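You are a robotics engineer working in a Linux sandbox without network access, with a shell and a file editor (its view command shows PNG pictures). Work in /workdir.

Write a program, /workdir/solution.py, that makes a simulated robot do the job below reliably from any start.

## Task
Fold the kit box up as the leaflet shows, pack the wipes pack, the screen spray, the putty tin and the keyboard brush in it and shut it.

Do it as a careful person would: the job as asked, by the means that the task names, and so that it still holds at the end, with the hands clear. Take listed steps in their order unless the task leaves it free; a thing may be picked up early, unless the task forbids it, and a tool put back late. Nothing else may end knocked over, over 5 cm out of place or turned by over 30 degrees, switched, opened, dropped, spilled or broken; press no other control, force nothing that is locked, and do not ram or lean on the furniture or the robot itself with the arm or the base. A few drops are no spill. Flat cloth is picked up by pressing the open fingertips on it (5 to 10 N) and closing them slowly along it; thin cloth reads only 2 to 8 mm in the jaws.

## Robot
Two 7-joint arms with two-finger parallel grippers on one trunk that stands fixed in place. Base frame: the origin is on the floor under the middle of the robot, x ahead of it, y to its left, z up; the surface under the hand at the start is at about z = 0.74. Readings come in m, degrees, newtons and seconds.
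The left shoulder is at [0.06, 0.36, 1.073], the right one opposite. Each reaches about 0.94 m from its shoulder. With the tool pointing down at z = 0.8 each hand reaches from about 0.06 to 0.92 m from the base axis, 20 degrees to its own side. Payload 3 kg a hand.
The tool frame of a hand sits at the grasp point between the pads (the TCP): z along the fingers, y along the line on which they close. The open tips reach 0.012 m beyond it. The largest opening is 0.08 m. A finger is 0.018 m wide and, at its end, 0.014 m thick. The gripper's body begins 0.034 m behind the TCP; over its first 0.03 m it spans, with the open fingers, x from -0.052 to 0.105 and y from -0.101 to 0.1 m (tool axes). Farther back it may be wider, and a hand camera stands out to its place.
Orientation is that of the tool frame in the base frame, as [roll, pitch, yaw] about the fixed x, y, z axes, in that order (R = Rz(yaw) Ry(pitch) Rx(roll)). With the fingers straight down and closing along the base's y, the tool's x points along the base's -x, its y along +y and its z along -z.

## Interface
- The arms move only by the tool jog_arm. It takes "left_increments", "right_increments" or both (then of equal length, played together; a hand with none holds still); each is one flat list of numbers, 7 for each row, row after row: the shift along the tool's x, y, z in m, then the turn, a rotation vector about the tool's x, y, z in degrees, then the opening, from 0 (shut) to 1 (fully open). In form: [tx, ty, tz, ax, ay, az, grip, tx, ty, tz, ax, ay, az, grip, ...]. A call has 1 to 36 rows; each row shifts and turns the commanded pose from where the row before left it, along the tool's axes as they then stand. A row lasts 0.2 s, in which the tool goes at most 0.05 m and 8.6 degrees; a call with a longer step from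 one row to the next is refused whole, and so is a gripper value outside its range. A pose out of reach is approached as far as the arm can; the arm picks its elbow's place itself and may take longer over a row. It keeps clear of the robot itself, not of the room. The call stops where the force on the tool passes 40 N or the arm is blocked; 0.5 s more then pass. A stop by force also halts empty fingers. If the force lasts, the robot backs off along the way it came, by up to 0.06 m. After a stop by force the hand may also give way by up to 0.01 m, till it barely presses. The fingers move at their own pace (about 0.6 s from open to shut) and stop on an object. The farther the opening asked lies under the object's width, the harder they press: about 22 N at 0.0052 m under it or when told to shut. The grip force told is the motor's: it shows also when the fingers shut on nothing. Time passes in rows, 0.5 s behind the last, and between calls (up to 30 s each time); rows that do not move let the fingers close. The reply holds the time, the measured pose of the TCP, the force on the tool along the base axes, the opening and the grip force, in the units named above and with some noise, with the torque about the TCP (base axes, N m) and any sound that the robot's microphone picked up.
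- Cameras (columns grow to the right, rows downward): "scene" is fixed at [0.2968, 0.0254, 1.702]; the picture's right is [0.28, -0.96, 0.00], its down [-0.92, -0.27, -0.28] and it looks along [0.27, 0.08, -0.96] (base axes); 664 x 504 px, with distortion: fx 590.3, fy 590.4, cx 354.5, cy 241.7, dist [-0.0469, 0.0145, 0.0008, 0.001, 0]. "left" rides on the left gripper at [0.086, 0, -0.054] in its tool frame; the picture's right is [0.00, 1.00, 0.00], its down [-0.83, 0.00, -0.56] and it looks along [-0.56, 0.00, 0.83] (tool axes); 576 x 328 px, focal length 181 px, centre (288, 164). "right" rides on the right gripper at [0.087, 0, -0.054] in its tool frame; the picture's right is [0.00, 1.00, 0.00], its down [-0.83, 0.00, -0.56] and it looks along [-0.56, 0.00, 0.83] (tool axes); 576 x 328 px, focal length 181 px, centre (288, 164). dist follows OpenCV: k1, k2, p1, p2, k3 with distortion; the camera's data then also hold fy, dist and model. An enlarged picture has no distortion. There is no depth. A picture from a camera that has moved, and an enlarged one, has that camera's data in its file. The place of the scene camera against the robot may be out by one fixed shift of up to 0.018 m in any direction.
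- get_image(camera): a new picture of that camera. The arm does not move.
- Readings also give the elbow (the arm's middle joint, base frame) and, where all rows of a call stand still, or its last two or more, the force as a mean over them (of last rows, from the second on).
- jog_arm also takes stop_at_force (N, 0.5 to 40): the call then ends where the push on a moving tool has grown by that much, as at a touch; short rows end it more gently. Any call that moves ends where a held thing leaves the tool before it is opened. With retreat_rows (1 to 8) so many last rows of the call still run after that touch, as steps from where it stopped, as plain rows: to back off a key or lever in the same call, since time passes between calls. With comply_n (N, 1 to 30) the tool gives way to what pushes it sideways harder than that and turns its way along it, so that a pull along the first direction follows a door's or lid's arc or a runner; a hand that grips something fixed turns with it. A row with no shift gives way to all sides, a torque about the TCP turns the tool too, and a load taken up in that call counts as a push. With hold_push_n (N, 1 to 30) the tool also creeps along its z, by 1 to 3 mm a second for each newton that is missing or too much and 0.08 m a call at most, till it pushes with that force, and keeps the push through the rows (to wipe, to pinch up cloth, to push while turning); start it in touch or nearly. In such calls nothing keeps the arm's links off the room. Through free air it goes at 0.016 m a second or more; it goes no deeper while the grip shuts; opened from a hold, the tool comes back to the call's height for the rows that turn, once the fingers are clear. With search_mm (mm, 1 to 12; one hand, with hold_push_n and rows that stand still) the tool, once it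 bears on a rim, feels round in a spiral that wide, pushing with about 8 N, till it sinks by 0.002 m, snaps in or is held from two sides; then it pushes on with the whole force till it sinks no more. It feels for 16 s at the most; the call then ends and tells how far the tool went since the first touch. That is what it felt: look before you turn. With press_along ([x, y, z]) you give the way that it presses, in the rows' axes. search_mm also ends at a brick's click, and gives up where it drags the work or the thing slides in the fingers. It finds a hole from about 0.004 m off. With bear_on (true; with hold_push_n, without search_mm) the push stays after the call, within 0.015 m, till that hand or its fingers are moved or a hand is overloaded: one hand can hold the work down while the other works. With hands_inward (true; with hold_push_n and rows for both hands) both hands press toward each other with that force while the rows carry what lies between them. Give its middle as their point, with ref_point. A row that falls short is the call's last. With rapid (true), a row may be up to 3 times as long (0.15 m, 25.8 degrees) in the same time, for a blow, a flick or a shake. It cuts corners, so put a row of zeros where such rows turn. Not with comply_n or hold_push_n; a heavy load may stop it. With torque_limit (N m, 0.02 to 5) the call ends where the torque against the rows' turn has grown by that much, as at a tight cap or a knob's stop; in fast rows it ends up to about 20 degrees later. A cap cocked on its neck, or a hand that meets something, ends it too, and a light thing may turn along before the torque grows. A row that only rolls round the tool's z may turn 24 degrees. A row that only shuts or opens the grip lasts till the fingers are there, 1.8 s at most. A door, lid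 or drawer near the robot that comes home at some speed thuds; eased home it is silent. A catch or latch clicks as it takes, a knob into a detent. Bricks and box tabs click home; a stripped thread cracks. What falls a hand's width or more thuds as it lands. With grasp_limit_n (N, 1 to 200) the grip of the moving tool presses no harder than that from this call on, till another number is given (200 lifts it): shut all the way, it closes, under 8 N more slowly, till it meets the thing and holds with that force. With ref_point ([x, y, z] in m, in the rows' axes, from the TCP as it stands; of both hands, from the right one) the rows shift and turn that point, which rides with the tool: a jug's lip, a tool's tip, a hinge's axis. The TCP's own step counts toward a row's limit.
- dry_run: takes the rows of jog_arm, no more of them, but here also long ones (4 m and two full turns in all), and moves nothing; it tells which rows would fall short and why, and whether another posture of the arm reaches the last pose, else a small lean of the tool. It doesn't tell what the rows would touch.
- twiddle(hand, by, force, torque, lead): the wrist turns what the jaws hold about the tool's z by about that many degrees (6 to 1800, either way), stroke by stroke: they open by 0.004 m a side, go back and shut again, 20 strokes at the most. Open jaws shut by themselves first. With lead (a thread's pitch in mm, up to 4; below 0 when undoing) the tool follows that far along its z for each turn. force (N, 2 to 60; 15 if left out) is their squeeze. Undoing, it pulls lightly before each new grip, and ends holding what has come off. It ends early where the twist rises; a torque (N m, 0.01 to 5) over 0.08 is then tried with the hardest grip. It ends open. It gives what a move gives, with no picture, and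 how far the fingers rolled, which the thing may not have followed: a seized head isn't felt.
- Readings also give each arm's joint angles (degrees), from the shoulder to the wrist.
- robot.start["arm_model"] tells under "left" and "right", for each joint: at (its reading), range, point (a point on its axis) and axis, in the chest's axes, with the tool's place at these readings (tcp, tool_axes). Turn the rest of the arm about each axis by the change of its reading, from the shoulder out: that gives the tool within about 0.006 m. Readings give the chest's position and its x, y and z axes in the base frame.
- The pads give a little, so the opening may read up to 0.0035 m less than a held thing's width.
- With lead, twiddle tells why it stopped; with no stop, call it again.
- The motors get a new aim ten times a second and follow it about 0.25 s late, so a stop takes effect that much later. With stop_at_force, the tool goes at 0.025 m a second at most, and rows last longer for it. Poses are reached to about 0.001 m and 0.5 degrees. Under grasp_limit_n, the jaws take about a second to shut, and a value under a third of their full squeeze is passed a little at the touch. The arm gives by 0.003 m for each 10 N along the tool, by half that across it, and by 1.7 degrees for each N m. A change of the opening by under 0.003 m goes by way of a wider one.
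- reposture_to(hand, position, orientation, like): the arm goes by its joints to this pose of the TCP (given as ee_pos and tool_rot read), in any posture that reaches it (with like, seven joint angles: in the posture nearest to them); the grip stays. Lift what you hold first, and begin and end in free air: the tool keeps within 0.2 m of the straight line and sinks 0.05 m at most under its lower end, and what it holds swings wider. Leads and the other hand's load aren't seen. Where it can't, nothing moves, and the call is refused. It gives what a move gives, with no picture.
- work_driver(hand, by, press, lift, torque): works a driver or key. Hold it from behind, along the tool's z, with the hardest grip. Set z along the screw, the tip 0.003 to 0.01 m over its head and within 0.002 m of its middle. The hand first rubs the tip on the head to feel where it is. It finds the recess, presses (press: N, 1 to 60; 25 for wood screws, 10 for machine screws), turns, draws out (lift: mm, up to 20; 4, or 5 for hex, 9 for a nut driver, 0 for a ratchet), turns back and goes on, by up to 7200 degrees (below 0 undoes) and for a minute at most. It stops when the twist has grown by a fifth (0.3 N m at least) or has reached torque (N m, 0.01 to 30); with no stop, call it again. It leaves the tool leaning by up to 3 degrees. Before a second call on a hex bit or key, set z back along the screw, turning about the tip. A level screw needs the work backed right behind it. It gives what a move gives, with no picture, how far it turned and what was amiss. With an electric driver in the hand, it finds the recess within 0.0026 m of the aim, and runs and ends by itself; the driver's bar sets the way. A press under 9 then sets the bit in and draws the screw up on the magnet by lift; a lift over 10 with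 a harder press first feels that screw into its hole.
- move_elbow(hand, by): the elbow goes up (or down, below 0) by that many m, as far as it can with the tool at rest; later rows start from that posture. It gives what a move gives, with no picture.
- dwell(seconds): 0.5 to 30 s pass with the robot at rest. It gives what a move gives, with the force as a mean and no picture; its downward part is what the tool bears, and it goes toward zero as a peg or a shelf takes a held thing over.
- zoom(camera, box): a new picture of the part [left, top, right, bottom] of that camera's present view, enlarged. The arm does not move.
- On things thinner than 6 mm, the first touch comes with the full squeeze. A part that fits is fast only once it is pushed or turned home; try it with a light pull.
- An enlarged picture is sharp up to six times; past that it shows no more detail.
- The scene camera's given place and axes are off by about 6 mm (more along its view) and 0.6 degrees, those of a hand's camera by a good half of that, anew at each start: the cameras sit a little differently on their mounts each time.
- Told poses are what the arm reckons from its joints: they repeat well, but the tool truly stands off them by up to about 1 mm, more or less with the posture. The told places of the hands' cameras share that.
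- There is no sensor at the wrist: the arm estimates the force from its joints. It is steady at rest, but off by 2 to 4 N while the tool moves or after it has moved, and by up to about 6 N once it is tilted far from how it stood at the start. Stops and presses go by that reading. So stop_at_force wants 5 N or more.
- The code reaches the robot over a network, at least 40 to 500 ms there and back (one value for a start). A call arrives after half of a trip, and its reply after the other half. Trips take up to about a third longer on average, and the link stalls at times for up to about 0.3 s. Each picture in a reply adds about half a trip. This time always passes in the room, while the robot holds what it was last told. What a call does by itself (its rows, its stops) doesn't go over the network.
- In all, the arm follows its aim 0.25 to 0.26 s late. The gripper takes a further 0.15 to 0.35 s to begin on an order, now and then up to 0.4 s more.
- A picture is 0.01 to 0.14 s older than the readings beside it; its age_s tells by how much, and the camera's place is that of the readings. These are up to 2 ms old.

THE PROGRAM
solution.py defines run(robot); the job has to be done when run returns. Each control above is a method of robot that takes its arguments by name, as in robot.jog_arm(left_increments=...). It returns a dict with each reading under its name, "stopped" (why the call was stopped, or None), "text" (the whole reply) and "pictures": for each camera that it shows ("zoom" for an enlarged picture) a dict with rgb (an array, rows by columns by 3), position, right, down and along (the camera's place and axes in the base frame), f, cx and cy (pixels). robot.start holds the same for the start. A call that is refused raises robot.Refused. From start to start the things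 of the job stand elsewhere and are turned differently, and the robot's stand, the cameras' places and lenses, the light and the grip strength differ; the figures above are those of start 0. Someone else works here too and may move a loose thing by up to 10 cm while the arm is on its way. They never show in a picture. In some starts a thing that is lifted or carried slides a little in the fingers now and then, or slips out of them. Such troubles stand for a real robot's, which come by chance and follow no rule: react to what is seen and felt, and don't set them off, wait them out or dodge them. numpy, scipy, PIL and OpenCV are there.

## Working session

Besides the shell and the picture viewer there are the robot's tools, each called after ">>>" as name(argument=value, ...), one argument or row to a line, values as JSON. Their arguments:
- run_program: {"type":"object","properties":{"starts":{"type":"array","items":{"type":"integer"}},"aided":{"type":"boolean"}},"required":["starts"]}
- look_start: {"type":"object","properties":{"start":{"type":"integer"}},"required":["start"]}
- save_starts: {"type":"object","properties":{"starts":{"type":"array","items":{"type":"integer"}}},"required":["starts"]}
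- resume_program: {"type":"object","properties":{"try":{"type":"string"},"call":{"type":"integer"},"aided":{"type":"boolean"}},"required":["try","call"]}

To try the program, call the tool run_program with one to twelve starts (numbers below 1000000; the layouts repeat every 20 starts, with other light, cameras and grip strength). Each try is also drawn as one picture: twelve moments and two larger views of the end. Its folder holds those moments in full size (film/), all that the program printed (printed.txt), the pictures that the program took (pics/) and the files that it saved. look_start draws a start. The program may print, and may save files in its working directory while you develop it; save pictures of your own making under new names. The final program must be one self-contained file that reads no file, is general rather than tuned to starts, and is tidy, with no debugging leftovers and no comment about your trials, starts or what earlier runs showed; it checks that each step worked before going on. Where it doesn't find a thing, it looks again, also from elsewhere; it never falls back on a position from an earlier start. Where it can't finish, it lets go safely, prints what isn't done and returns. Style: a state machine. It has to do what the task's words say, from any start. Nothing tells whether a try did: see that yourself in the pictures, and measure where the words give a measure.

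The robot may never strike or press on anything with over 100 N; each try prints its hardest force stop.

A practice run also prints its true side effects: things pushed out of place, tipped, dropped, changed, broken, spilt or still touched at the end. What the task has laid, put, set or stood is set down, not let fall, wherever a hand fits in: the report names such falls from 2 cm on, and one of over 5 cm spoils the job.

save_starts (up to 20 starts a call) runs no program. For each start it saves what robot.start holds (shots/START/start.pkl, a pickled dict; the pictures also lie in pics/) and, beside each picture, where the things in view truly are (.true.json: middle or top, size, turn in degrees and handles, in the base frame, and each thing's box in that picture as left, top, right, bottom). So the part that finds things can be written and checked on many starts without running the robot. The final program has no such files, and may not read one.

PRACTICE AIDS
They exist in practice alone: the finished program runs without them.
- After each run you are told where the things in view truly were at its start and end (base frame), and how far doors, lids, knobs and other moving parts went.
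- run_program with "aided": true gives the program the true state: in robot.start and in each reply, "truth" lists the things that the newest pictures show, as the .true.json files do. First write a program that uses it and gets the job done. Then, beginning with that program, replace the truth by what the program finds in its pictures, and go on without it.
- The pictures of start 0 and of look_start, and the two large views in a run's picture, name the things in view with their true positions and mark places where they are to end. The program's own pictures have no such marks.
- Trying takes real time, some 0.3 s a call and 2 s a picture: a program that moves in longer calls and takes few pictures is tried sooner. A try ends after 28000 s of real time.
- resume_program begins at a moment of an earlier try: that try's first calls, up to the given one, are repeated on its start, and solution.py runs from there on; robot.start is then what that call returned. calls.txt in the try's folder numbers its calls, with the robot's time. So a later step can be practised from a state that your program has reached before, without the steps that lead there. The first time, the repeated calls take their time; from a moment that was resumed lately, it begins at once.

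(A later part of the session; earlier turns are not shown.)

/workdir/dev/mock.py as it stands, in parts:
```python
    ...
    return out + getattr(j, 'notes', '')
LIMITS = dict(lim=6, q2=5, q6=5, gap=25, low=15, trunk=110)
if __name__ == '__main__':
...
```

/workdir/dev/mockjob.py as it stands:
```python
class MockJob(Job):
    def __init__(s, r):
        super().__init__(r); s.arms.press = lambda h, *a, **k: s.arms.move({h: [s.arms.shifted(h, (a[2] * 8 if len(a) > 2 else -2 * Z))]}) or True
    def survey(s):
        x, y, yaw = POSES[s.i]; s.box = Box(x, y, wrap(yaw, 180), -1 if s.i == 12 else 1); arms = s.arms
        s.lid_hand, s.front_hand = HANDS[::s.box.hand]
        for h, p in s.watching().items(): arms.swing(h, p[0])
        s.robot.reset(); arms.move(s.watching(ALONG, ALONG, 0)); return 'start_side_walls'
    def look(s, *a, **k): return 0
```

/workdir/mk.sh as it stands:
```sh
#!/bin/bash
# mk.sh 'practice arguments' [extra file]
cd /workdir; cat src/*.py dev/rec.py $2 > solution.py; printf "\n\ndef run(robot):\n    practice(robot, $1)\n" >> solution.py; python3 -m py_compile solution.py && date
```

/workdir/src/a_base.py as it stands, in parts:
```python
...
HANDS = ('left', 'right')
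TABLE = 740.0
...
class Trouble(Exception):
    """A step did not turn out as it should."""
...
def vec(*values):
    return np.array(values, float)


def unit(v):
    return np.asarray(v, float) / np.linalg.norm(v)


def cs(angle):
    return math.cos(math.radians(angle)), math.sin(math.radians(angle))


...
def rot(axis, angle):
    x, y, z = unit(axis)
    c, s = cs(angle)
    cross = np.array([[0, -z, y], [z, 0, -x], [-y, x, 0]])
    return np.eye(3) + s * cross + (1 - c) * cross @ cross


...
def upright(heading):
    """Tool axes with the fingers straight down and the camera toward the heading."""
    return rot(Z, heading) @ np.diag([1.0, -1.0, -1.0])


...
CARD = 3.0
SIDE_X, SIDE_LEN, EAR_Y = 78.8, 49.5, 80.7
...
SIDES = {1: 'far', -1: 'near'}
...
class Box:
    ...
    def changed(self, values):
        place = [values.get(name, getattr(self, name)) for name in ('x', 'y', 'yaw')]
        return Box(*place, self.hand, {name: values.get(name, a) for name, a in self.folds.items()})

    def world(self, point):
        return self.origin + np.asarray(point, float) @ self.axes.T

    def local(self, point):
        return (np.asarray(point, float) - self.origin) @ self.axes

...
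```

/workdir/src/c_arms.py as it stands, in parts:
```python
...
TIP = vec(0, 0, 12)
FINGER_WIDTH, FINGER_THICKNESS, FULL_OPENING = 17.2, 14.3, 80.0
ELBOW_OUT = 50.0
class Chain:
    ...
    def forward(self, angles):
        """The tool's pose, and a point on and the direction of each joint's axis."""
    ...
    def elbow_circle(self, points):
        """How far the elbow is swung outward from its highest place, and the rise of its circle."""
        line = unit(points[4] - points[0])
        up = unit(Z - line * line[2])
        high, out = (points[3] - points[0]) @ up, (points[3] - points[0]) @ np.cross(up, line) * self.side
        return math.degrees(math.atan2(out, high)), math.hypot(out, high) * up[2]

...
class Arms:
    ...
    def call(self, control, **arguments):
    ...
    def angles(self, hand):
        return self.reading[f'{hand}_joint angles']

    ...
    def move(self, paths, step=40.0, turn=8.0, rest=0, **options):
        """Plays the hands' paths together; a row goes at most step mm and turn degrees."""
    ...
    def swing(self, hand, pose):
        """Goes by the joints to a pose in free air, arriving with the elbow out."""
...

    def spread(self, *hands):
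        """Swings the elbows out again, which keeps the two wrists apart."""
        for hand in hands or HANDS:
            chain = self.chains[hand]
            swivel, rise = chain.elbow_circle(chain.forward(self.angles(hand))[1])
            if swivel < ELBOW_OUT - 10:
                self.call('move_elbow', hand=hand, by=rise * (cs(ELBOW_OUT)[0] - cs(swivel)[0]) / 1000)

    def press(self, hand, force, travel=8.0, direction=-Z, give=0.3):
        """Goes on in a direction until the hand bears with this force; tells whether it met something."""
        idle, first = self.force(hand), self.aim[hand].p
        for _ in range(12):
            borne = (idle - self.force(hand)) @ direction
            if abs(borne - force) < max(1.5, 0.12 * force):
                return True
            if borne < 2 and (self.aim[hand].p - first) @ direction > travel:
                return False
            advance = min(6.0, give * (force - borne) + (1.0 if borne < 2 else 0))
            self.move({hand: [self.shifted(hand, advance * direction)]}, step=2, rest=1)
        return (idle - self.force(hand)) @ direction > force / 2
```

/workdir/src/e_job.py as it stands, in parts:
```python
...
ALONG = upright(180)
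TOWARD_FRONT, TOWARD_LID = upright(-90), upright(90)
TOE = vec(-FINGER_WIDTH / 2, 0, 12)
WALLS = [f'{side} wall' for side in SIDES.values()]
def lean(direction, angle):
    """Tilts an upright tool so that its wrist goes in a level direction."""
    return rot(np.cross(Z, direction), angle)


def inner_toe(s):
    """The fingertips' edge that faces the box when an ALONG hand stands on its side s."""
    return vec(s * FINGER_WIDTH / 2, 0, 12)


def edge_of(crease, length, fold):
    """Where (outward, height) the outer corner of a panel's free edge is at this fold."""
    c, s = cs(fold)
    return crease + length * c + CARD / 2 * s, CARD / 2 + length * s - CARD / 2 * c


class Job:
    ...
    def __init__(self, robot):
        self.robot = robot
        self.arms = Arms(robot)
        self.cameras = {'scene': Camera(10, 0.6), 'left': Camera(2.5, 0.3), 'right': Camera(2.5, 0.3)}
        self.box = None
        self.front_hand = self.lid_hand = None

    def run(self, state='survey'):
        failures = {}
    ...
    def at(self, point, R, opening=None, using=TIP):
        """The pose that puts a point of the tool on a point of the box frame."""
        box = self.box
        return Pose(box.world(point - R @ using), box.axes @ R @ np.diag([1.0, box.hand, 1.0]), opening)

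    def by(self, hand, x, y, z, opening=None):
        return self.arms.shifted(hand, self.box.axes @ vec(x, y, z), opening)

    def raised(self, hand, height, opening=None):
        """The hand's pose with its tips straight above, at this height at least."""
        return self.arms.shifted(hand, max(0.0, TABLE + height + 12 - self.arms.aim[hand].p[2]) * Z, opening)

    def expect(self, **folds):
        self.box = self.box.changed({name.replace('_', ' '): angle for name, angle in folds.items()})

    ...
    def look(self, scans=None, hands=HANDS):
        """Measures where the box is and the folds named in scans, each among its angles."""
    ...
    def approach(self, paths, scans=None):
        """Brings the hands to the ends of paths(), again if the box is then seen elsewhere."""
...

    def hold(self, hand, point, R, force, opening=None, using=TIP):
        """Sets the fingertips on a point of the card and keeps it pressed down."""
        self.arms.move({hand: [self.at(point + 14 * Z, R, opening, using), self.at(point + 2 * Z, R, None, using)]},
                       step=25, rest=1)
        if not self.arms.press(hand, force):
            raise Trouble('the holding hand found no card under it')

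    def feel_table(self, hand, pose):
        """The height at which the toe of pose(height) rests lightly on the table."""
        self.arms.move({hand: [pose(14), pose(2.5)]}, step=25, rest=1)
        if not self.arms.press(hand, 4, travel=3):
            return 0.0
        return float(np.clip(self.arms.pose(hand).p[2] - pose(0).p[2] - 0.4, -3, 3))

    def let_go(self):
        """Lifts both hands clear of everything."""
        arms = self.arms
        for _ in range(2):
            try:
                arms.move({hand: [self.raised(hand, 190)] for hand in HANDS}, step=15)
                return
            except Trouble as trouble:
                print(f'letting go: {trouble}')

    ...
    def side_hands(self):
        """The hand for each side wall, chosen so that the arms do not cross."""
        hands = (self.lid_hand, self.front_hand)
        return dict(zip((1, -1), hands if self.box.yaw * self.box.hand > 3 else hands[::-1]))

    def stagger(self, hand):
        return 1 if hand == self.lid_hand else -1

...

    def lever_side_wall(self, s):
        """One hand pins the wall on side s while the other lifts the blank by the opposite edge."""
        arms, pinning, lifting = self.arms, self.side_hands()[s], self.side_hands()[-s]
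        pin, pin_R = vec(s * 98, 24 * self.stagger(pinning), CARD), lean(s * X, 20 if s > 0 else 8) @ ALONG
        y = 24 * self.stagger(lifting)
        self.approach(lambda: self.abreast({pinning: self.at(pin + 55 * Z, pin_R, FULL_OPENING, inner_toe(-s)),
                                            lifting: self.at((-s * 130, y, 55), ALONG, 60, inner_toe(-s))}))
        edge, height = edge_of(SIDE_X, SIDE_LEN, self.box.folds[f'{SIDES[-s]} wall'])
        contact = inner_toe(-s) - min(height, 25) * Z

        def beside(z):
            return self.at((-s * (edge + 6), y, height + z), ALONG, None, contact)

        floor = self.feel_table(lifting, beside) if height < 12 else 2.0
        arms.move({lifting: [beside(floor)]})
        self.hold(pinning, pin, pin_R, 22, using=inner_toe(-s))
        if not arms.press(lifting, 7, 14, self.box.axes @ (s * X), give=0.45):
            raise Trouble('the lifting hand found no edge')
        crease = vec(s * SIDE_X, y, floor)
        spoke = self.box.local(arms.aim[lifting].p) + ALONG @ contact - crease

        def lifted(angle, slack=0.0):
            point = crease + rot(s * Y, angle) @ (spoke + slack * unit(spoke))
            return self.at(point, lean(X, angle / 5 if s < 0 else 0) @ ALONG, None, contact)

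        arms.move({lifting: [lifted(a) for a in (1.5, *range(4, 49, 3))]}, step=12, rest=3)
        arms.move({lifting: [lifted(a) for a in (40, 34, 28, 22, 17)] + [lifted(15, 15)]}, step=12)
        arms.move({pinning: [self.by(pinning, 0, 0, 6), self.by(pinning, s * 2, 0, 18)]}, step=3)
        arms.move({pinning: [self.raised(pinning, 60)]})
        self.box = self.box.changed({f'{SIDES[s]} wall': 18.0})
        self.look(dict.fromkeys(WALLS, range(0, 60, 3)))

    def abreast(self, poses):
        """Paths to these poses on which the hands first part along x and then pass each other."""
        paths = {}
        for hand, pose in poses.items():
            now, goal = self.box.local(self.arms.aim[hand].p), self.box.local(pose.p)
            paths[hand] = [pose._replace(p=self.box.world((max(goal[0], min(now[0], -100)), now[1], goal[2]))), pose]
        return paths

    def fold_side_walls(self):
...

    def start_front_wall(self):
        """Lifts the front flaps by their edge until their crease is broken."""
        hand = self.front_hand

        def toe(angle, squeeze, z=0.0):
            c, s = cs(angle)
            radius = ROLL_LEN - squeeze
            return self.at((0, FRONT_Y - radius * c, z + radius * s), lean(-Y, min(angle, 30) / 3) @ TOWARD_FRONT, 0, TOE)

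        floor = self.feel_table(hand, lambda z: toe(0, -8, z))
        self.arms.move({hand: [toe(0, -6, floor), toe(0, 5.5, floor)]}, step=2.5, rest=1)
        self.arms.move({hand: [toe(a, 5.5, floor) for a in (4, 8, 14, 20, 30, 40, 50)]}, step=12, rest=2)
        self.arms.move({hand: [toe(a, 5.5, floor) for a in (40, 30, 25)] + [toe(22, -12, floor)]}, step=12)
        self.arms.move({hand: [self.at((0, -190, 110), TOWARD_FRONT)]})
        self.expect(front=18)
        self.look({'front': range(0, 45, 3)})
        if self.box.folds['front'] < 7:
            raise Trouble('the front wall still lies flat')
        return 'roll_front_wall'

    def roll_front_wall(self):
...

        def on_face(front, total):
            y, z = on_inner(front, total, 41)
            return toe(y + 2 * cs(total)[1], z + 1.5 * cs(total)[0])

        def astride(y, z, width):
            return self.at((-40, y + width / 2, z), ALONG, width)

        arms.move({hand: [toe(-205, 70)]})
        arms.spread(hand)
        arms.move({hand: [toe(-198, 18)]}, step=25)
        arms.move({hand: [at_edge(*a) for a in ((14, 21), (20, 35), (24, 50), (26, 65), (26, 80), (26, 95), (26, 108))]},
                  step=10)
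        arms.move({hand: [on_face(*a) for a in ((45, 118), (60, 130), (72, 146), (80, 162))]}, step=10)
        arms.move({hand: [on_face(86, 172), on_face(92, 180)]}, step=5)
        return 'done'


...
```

```bash
cd /workdir; for r in 024 025 026 027; do echo == $r; cut -c1-240 runs/${r}_start1/printed.txt | tail -14; done; git status 2>/dev/null | head -3
```

```text
== 024
r30 t=145 | L [  1.4 100.2  15.1] F[-0.5  3.9 13.6] w80 | R [  0.  -78.6  92.2] F[ 0.9 -2.   1.4] w0 | fw=94 iw=6 lfe=101 rbe=-1 rfe=104 rs=74 wt=13 box[0.8 2.1 1. ] yaw-6 tilt0
r60 t=147 | L [  1.4 100.2  15.1] F[-0.5  3.6 13.7] w80 | R [  0.  -64.5  83.9] F[ 0.9 -2.   5.1] w0 | fw=97 iw=13 lfe=111 rbe=-1 rfe=117 rs=72 wt=29 box[0.8 2.1 1. ] yaw-6 tilt0
r100 t=149 | L [  1.4 100.1  15.1] F[ 0.7  3.7 12.6] w80 | R [  0.1 -54.5  71.1] F[-5.5 -3.  23.3] w0 | fw=99 iw=15 lfe=129 ls=73 rbe=-1 rfe=130 rs=72 wt=50 box[0.8 2.1 1. ] yaw-6 tilt0
Loff t=153 | L [ -0.4 219.5 138.7] F[ 0.2 -2.1 -0.2] w80 | R [  0.3 -54.2  70. ] F[-5.  -2.2 21.1] w0 | fw=99 iw=10 lfe=132 llw=1 ls=74 rfe=133 rs=73 wt=57 box[1.8 2.2 1. ] yaw-6 tilt0
spun t=157 | L [ -0.6 219.4 138.9] F[ 1.1 -0.5  0.7] w80 | R [  0.4 -46.7  69.4] F[-2.3 -1.7 14.9] w0 | fw=99 iw=14 lfe=137 llw=1 ls=75 l=-1 rfe=137 rs=76 wt=58 box[19.5  6.1  1. ] yaw-13 tilt0
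open t=159 | L [ -0.7 219.5 138.8] F[ 1.1 -0.5  0.8] w80 | R [  1.2 -66.9  68.7] F[ 0.   3.7 12.1] w46 | fw=98 iw=13 lfe=137 llw=1 ls=76 l=-0 rfe=137 rs=76 wt=60 box[20.  10.2  1. ] yaw-13 tilt0
   ! ['stopped in row 5 (right hand): the force on the tool passed its limit at 45 N (the readings are from after the stop); the commanded pose is now the measured one']
z30 t=161 | L [ -0.4 219.5 138.9] F[-0.3 -1.2  0.1] w80 | R [  2.9 -65.2  69.6] F[ 0.8 -0.5  7.7] w44 | fw=97 iw=11 lfe=131 llw=1 ls=76 l=-0 rfe=129 rs=77 wt=61 box[22.7 13.4  1. ] yaw-13 tilt0
   ! ['stopped in row 6 (right hand): the force on the tool passed its limit at 46 N (the readings are from after the stop); the commanded pose is now the measured one']
z12 t=163 | L [ -0.4 220.  138.7] F[-0.   0.3 -0.6] w80 | R [  4.9 -61.9  70.3] F[ 0.4 -2.7  9.4] w40 | fw=95 iw=11 lfe=123 llw=1 ls=77 l=-0 rfe=120 rs=78 wt=60 box[24.5 15.6  1. ] yaw-13 tilt0
   ! ['stopped in row 6 (right hand): the force on the tool passed its limit at 46 N (the readings are from after the stop); the commanded pose is now the measured one']
shut t=165 | L [ -0.4 219.5 138.6] F[ 0.5 -0.8  1.1] w80 | R [  6.2 -60.4  70.1] F[-0.7 -0.3  7.3] w34 | fw=93 iw=13 lfe=118 llw=1 ls=79 l=-0 rfe=112 rs=81 wt=61 box[26.4 16.9  1. ] yaw-13 tilt0
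off t=168 | L [ -0.7 219.5 138.5] F[-1.1 -0.  -0.5] w80 | R [  5.9 -78.9 187.1] F[-0.3  0.6  0.1] w32 | fw=57 iw=4 lfe=81 llw=1 rbe=-1 rfe=81 wt=35 box[29.9 59.5  1. ] yaw-13 tilt0
end t=171 | L [ -0.6 219.5 138.5] F[-1.3 -0.7 -0.5] w80 | R [  5.1 -79.1 187. ] F[0.3 0.1 0.2] w32 | fw=57 iw=4 lfe=81 llw=1 rbe=-1 rfe=81 wt=35 box[29.9 59.5  1. ] yaw-13 tilt0
== 025
T65 t=143 | L [ 0.5 98.1 15. ] F[-0.3  3.2 13.7] w80 | R [   0.5 -159.5   71.9] F[ 1.1 -5.3  4.3] w0 | fw=24 iw=15 lfe=70 rbe=-1 rfe=75 rs=75 wt=32 box[0. 0. 1.] yaw-6 tilt0
T108 t=145 | L [ 0.5 98.1 15. ] F[-0.5  3.3 13.4] w80 | R [  -0.2 -120.4   74.7] F[ 1.7 -1.8  2.4] w0 | fw=26 iw=11 lfe=70 rbe=-1 rfe=75 rs=75 wt=76 box[0. 0. 1.] yaw-6 tilt0
60,130 t=147 | L [ 0.6 98.  15. ] F[-0.4  2.7 13.6] w80 | R [  0.  -93.   86.1] F[-0.7 -2.8  2.1] w0 | fw=54 iw=8 lfe=75 rbe=-1 rfe=76 rs=74 wt=73 box[0. 0. 1.] yaw-6 tilt0
80,162 t=149 | L [ 0.6 98.  15. ] F[-0.1  2.7 13.5] w80 | R [ -0.1 -64.5  75.7] F[-0.5 -0.2  7.2] w0 | fw=78 iw=10 lfe=109 rbe=-1 rfe=104 rs=77 wt=74 box[0. 0. 1.] yaw-6 tilt0
Loff t=152 | L [ -1.5 217.4 139.1] F[ 0.6 -0.9 -1.4] w80 | R [ -0.1 -64.5  75.2] F[-0.4  0.9  6.5] w0 | fw=78 iw=10 lfe=109 llw=1 ls=75 rfe=104 rs=77 wt=75 box[0. 0. 1.] yaw-6 tilt0
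85,178 t=153 | L [ -1.6 217.5 139.1] F[-0.2 -1.1  0.5] w80 | R [  0.3 -54.9  68.7] F[-0.1  1.8  9.7] w0 | fw=84 iw=12 lfe=122 llw=1 ls=82 rfe=115 rs=84 wt=79 box[ 1.1 -0.9  1. ] yaw-6 tilt0
86,192 t=154 | L [ -1.6 217.1 139.2] F[ 0.7 -0.9  0.2] w80 | R [  0.3 -55.8  62.6] F[-2.   0.6 15.1] w0 | fw=83 iw=9 lfe=118 llw=1 ls=92 rfe=108 rs=91 wt=93 box[ 1.1 -0.9  1. ] yaw-6 tilt0
== 026
wait t=156 | L [ -2.9 218.2 139.2] F[ 0.9 -0.5  0.4] w80 | R [ -0.5 -54.9  62.3] F[-2.   0.4 15.4] w0 | fw=83 iw=9 lfe=118 llw=1 ls=92 rfe=108 rs=91 wt=93 box[0. 0. 1.] yaw-6 tilt0
ease t=158 | L [ -2.7 218.2 139.1] F[ 1.  -0.7  1. ] w80 | R [ -0.4 -55.1  62.4] F[0.2 0.7 9.9] w0 | fw=83 iw=8 lfe=117 llw=1 ls=92 rfe=108 rs=91 wt=93 box[0. 0. 1.] yaw-6 tilt0
spun t=162 | L [ -2.7 218.2 139.1] F[-0.  -0.6  0.5] w80 | R [  1.9 -55.1  62.3] F[ 3.9 -0.8 12.5] w0 | fw=81 iw=7 lfe=112 llw=1 ls=92 l=-1 rfe=103 rs=91 wt=96 box[-7.1  0.3  1. ] yaw-9 tilt0
open t=164 | L [ -2.8 218.3 139.1] F[-0.  -0.6  0.3] w80 | R [ -0.4 -74.5  62.4] F[-1.5  5.  14.5] w43 | fw=79 iw=9 lfe=108 ls=91 l=-0 rfe=100 rs=90 wt=95 box[ -8.9 -40.1   1. ] yaw-9 tilt0
z42 t=166 | L [ -3.1 218.4 139.3] F[ 0.6 -0.8  0.7] w80 | R [ -0.3 -74.   60.8] F[-3.3  4.8 27.8] w43 | fw=79 iw=14 lfe=108 ls=92 l=-0 rfe=100 rs=91 wt=92 box[ -8.9 -40.1   1. ] yaw-9 tilt0
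   ! ['stopped in row 3 (right hand): the force on the tool passed its limit at 45 N (the readings are from after the stop); the commanded pose is now the measured one']
z28 t=167 | L [ -2.7 218.2 139.2] F[-0.4  0.5  0. ] w80 | R [  0.5 -72.5  62. ] F[-0.4 -0.3  7.6] w44 | fw=78 iw=10 lfe=98 ls=90 l=-0 rfe=89 rs=90 wt=94 box[ -8.1 -38.1   1. ] yaw-9 tilt0
   ! ['stopped in row 7 (right hand): the force on the tool passed its limit at 47 N (the readings are from after the stop); the commanded pose is now the measured one']
z14 t=169 | L [ -2.6 218.3 139.1] F[-1.  -1.1  0.4] w80 | R [  1.9 -67.9  59.4] F[-0.6 -0.1  5.8] w58 | fw=81 iw=23 lfe=93 ls=90 l=-0 rfe=89 rs=89 wt=85 box[ -7.4 -44.    1. ] yaw-9 tilt0
shut t=173 | L [ -2.6 218.3 139. ] F[ 0.3 -0.3  0.2] w80 | R [ -0.7 -83.4  22.7] F[0.1 1.1 1.6] w0 | fw=73 iw=32 lfe=87 ls=86 rbe=-1 rfe=87 rs=86 wt=71 box[ -8.5 -72.3   1. ] yaw-9 tilt0
opened t=175 | L [ -2.6 218.2 139. ] F[ 0.2 -0.7 -0.4] w80 | R [ -0.6 -83.7  23.2] F[0.7 1.  2. ] w32 | fw=72 iw=34 lfe=87 ls=86 rbe=-1 rfe=87 rs=86 wt=70 box[ -9.9 -78.5   1. ] yaw-6 tilt0
off t=178 | L [ -2.6 218.2 139. ] F[-0.1 -1.7  0.3] w80 | R [ -0.5 -84.3 122.3] F[2. 0. 0.] w32 | fw=48 iw=25 lfe=74 ls=75 l=-1 rbe=-1 rfe=78 rs=80 wt=56 box[-10.8 -78.6   1. ] yaw-6 tilt0
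== 027
a50 t=131 | L [ 43.4 102.   15.1] F[-1.5  5.2 15.9] w80 | R [  -0.  -157.6   85.1] F[ 1.3 -3.6  2. ] w0 | fw=37 iw=12 lfe=62 rbe=-1 rfe=65 rlw=1 rs=73 wt=14 box[1.7 3.2 1. ] yaw-6 tilt0
rel t=134 | L [ 43.4 101.8  15.1] F[-1.5  4.1 16.2] w80 | R [  -0.2 -198.    53.6] F[ 0.3  1.1 -1. ] w0 | fw=14 iw=1 lfe=59 rbe=-1 rfe=61 rlw=1 rs=73 wt=2 box[1.8 2.2 1. ] yaw-6 tilt0
T108 t=141 | L [ 43.6 101.3  14.9] F[-0.7  4.6 15.6] w80 | R [ -39.7 -144.7   76. ] F[ 0.6 -2.2  3. ] w30 | fw=24 iw=15 lfe=59 rbe=-1 rfe=61 rlw=1 rs=73 wt=69 box[1.8 2.2 1. ] yaw-6 tilt0
80,162 t=144 | L [ 43.6 101.2  14.9] F[-0.1  3.6 15.2] w80 | R [-39.1 -81.1  79.5] F[0.9 0.4 8.7] w30 | fw=79 iw=14 lfe=106 ls=71 rbe=-1 rfe=105 rs=72 wt=66 box[1.8 2.2 1. ] yaw-6 tilt0
   ! ['right hand out of reach, approached as far as the arm can: row 4 (row 4: the arm would meet the other arm; short by 0.004 m and 0.0 degrees)']
92,180 t=146 | L [ 43.6 101.2  14.9] F[-0.2  3.6 15.1] w80 | R [-39.3 -71.9  73. ] F[ 1.   1.7 10.3] w31 | fw=87 iw=15 lfe=120 ls=76 rbe=-1 rfe=119 rs=76 wt=67 box[1.8 2.2 1. ] yaw-6 tilt0
z46 t=147 | L [ 43.6 101.1  14.9] F[-0.1  3.4 15.1] w80 | R [-39.3 -71.3  70.7] F[-0.1  3.8 14.3] w31 | fw=88 iw=16 lfe=123 ls=77 rbe=-1 rfe=121 rs=78 wt=68 box[1.8 2.2 1. ] yaw-6 tilt0
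z38 t=149 | L [ 43.6 101.   14.9] F[ 0.4  3.5 14.6] w80 | R [-39.1 -68.4  62.8] F[-0.7  2.2 15.8] w31 | fw=90 iw=14 lfe=128 ls=90 rbe=-1 rfe=121 rs=90 wt=80 box[1.8 2.2 1. ] yaw-6 tilt0
   ! ['stopped in row 5 (right hand): the force on the tool passed its limit at 47 N (the readings are from after the stop); the commanded pose is now the measured one']
z14 t=150 | L [ 44.5 101.3  15.2] F[ 0.8 -0.7  3.2] w80 | R [-38.  -66.8  63.7] F[ 1.9 -2.3  5.7] w44 | fw=91 iw=13 lfe=103 ls=88 rbe=-1 rfe=95 rs=88 wt=78 box[3.1 8.4 1. ] yaw-7 tilt0
shut t=154 | L [ 43.8 101.   15. ] F[-0.2 -1.7  2.6] w80 | R [-39.5 -73.4  30.8] F[-0.   5.1 14.7] w20 | fw=89 iw=67 lfe=90 ls=90 rbe=-1 rfe=90 rs=90 wt=94 box[2.8 2.3 1. ] yaw-6 tilt0
opened t=156 | L [ 44.2 101.   15. ] F[ 1.1 -0.9  2.4] w80 | R [-39.4 -73.3  31.2] F[-0.2  0.2  2.3] w24 | fw=88 iw=66 lfe=90 ls=89 rbe=-1 rfe=90 rs=89 wt=90 box[2.9 1.3 1. ] yaw-6 tilt0
   ! ['right hand out of reach, approached as far as the arm can: row 2 (row 2: the arm would meet the other arm; short by 0.013 m and 0.0 degrees)']
off t=158 | L [ 43.8 101.3  15. ] F[ 0.1 -1.4  4.2] w80 | R [-40.3 -78.7  78.2] F[-0.1  0.3  1.8] w24 | fw=68 iw=39 lfe=85 ls=81 rbe=-1 rfe=85 rs=81 wt=59 box[ 2.2 -1.8  1. ] yaw-6 tilt0
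```

```bash
cd /workdir && python3 - <<'E'
import re
p='src/c_arms.py'; s=open(p).read()
old=s[s.index('    def spread(self'):s.index('    def press(self')]
new='''    def spread(self, *hands):
        """Swings the elbows out again, which keeps the two wrists apart."""
        for hand in hands or HANDS:
            chain = self.chains[hand]
            swivel, rise = chain.elbow_circle(chain.forward(self.angles(hand))[1])
            if 8 < swivel < ELBOW_OUT - 10:
                self.call('move_elbow', hand=hand, by=rise * (cs(ELBOW_OUT)[0] - cs(swivel)[0]) / 1000)
            elif swivel <= 8 and self.aim[hand].p[2] > TABLE + 135:
                self.swing(hand, self.aim[hand])

'''
s=s.replace(old,new); open(p,'w').write(s)

p='src/e_job.py'; s=open(p).read()
s=s.replace('''        self.front_hand = self.lid_hand = None
''','''        self.front_hand = self.lid_hand = None
        self.holding = False
''')
old=s[s.index('    def hold(self'):s.index('    def feel_table')]
new='''    def hold(self, hand, point, R, force, opening=None, using=TIP, direction=-Z):
        """Sets the fingertips on a point of the card and keeps it pressed down."""
        self.arms.move({hand: [self.at(point + 14 * Z, R, opening, using), self.at(point + 2 * Z, R, None, using)]},
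                       step=25, rest=1)
        if not self.arms.press(hand, force, direction=self.box.axes @ direction):
            raise Trouble('the holding hand found no card under it')

'''
s=s.replace(old,new)
s=s.replace('''        arms = self.arms
        for _ in range(2):
            try:
                arms.move({hand: [self.raised(hand, 190)]''','''        arms, self.holding = self.arms, False
        for _ in range(2):
            try:
                arms.move({hand: [self.raised(hand, 190)]''')
old=s[s.index('    def lever_side_wall'):s.index('    def start_front_wall')]
new='''    def lever_side_wall(self, s):
        """One hand pins the wall on side s while the other lifts the blank by the opposite edge."""
        arms, pinning, lifting = self.arms, self.side_hands()[s], self.side_hands()[-s]
        pin, pin_R = vec(s * 98, 24 * self.stagger(pinning), CARD), lean(s * X, 20 if s > 0 else 8) @ ALONG
        y = 24 * self.stagger(lifting)
        edge, height = edge_of(SIDE_X, SIDE_LEN, self.box.folds[f'{SIDES[-s]} wall'])
        self.approach(lambda: self.abreast({
            pinning: self.at(pin + 55 * Z, pin_R, FULL_OPENING, inner_toe(-s)),
            lifting: self.at((-s * 98, y, max(55, height + 25)), ALONG, 60, inner_toe(-s))}))
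        contact = inner_toe(-s) - (min(height, 25) if height > 6 else 0) * Z

        def beside(z):
            return self.at((-s * (edge + 6), y, z), ALONG, None, inner_toe(-s))

        arms.move({lifting: [beside(height + 18)]})
        floor = self.feel_table(lifting, beside) if height <= 6 else max(2.5, height - 25)
        arms.move({lifting: [beside(floor)]}, step=15)
        self.hold(pinning, pin, pin_R, 24, using=inner_toe(-s), direction=pin_R[:, 2])
        if not arms.press(lifting, 10, 14, self.box.axes @ (s * X), give=0.45):
            raise Trouble('the lifting hand found no edge')
        crease = vec(s * SIDE_X, y, floor)
        spoke = self.box.local(arms.aim[lifting].p) + ALONG @ contact - crease

        def lifted(angle, slack=0.0):
            point = crease + rot(s * Y, angle) @ (spoke + slack * unit(spoke))
            return self.at(point, lean(X, angle / 5 if s < 0 else 0) @ ALONG, None, contact)

        arms.move({lifting: [lifted(a) for a in (1.5, *range(4, 49, 3))]}, step=12, rest=3)
        arms.move({lifting: [lifted(a) for a in (40, 34, 28, 22, 17)] + [lifted(15, 15)]}, step=12)
        arms.move({pinning: [self.by(pinning, s, 0, 7), self.by(pinning, s * 3, 0, 19)]}, step=3)
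        arms.move({pinning: [self.raised(pinning, 60)]})
        self.box = self.box.changed({f'{SIDES[s]} wall': 18.0})
        self.look(dict.fromkeys(WALLS, range(0, 60, 3)))

    def abreast(self, poses):
        """Paths to these poses on which the hands first part along x and then pass each other."""
        paths = {}
        for hand, pose in poses.items():
            now, goal = self.box.local(self.arms.aim[hand].p), self.box.local(pose.p)
            paths[hand] = [pose._replace(p=self.box.world((max(goal[0], min(now[0], -100)), now[1], goal[2]))), pose]
        return paths

    def fold_side_walls(self):
        """Squeezes both side walls well past upright, so that they spring back to nearly upright."""
        arms, hands = self.arms, self.side_hands()
        start = {s: min(self.box.folds[f'{side} wall'], 70) for s, side in SIDES.items()}
        edges = {s: edge_of(SIDE_X, SIDE_LEN, start[s]) for s in SIDES}

        def toe(s, x, z, tilt=0.0):
            return self.at((s * x, 22 * self.stagger(hands[s]), z), lean(s * X, tilt) @ ALONG, 70, inner_toe(s))

        def pushing(s, fold, squeeze):
            if fold > 80:
                c, sine = cs(fold)
                tilt = (fold - 80) * (0.6 if s > 0 else 0.35)
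                return toe(s, SIDE_X + (1.5 + 30.5 * c) / sine - squeeze, 32, tilt)
            x, z = edge_of(SIDE_X, SIDE_LEN, fold)
            return toe(s, x - squeeze, float(np.clip(z - min(13, edges[s][1] - 3), 3, 32)))

        def both(steps):
            return {hands[s]: [pushing(s, max(fold, start[s]), squeeze) for fold, squeeze in steps] for s in SIDES}

        self.approach(lambda: self.abreast({hands[s]: toe(s, 100, max(55, edges[s][1] + 20)) for s in SIDES}))
        arms.move({hands[s]: [toe(s, edges[s][0] + 7, edges[s][1] + 16), pushing(s, start[s], -7)] for s in SIDES},
                  step=20)
        arms.move(both([(fold, 3) for fold in (0, 22, 30, 40, 50, 60, 70, 80, 92, 105, 118, 130)]), step=5)
        self.expect(far_wall=130, near_wall=130)
        self.look(dict.fromkeys(WALLS, range(100, 150, 5)))
        for s, hand in hands.items():
            goal = pushing(s, 138, 2)
            if s * (self.box.local(arms.aim[hand].p) - self.box.local(goal.p))[0] > 0:
                arms.move({hand: [goal]}, step=3)
        arms.call('dwell', seconds=10)
        arms.move(both([(120, -3), (100, -3), (80, -4), (70, -10)]), step=10)
        arms.move({hands[s]: [toe(s, 100, 75)] for s in SIDES})
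        self.expect(far_wall=82, near_wall=82)
        self.look(dict.fromkeys(WALLS, range(0, 100, 4)))
        if min(self.box.folds[wall] for wall in WALLS) < 68:
            raise Trouble('a side wall does not stand')
        return 'fold_front_ears'

    def sweep_ear(self, hand, s, end, top):
        """Sweeps an ear at the front (end -1) or back (end 1) of side wall s inward, up to top.

        The finger pushes low down and rises as it goes, so that the wall is not tipped inward.
        """
        name, opening = f"{SIDES[s]} {'back' if end > 0 else 'front'} ear", 30
        slope = cs(self.box.folds[f'{SIDES[s]} wall'])[0]

        def behind(fold, gap=0.0, z=None):
            c, sine = cs(fold)
            off = CARD / 2 + gap + (FINGER_THICKNESS + 5) * max(0.0, -c)
            point = (s * (SIDE_X + 15 * slope - 45 * sine + off * c), end * (EAR_Y + 45 * c + off * sine),
                     z or float(np.clip(12 + fold / 6, 12, 22)))
            R = lean(s * X, 5 * c) @ lean(end * Y, 15) @ upright(90 * end)
            return self.at(point, R, opening, TOE + s * end * opening / 2 * Y)

        first, rest = max(self.box.folds[name] - 10, -40), 0.55 * top - 5
        clear = 8 + 35 * slope
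        self.arms.move({hand: [behind(first, clear, 85), behind(first, clear)]})
        self.arms.move({hand: [behind(a) for a in np.linspace(first + 10, top, 9)]}, step=15, rest=3)
        self.arms.move({hand: [behind(a) for a in np.linspace(top, rest - 10, 5)[1:]] + [behind(rest - 15, 6, 85)]},
                       step=22)
        self.box = self.box.changed({name: rest})

    def hold_base(self, goal):
        """The lid hand holds the base down while the front hand goes to goal()."""
        front, lid = self.front_hand, self.lid_hand
        if self.holding:
            return self.arms.move({front: [goal()]})

        def apart():
            return {hand: [self.at((self.box.local(self.arms.aim[hand].p)[0] * 0.6, y, 130), ALONG)]
                    for hand, y in ((front, -130), (lid, 140))}

        self.arms.move({hand: [self.raised(hand, 75)] + path for hand, path in apart().items()})
        self.approach(lambda: {front: [goal()], lid: [self.at((42, 100, 85), ALONG, FULL_OPENING)]})
        self.hold(lid, vec(42, 100, CARD), ALONG, 24)
        self.holding = True

    def fold_front_ears(self):
        self.hold_base(lambda: self.at((60, -150, 110), TOWARD_FRONT, 30))
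        ears = {s: f'{side} front ear' for s, side in SIDES.items()}
        for s, ear in ears.items():
            if self.box.folds[ear] < 50:
                self.sweep_ear(self.front_hand, s, -1, 118)
        self.arms.move({self.front_hand: [self.at((0, -150, 110), TOWARD_FRONT)]})
        self.look(dict.fromkeys(ears.values(), range(0, 95, 5)))
        if min(self.box.folds[ear] for ear in ears.values()) < 40:
            raise Trouble('a front ear still sticks out')
        return 'start_front_wall'

'''
s=s.replace(old,new)
s=s.replace('''        floor = self.feel_table(hand, lambda z: toe(0, -8, z))
''','''        self.hold_base(lambda: toe(0, -8, 60))
        floor = self.feel_table(hand, lambda z: toe(0, -8, z))
''')
s=s.replace('''        arms.move({hand: [toe(-205, 70)]})
''','''        self.hold_base(lambda: toe(-205, 70))
''')
open(p,'w').write(s)
E
sed -i 's/LIMITS = dict(lim=6/LIMITS = dict(lim=10/' dev/mock.py; sed -i 's/Pool(8)/Pool(2)/' dev/mock.py; time OMP_NUM_THREADS=1 python3 dev/mock.py
```

```text
 0
 1
 2
 3
 4
 5 |ffe: lim7@8r4 |rfw: lim3@1r4
 6 |ssw: lim7@12l4 |fsw: lim9@2l4 |rfw: lim-4@3r7
 7
 8
 9
10 |ssw: gap23@22baj6 |fsw: lim7@5r7 |ffe: lim6@8r4
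11
12 |ssw: lim7@12l4 |fsw: lim9@3l4
13
14
15
16
17
18 |ffe: lim10@4l7 |sfw: lim10@1l7 |rfw: lim10@1l7
19
real	0m30.455s
user	0m54.357s
sys	0m0.252s
```

```bash
cd /workdir && python3 - <<'E'
p='src/e_job.py'; s=open(p).read()
s=s.replace("self.hold_base(lambda: toe(-205, 70))","self.hold_base(lambda: toe(-205, 50))")
s=s.replace("behind(first, clear, 85), behind(first, clear)","behind(first, clear, 68), behind(first, clear)").replace("behind(rest - 15, 6, 85)","behind(rest - 15, 6, 72)")
open(p,'w').write(s)
E
./mk.sh "stop='roll_front_wall'"
```

```text
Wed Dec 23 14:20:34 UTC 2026
```

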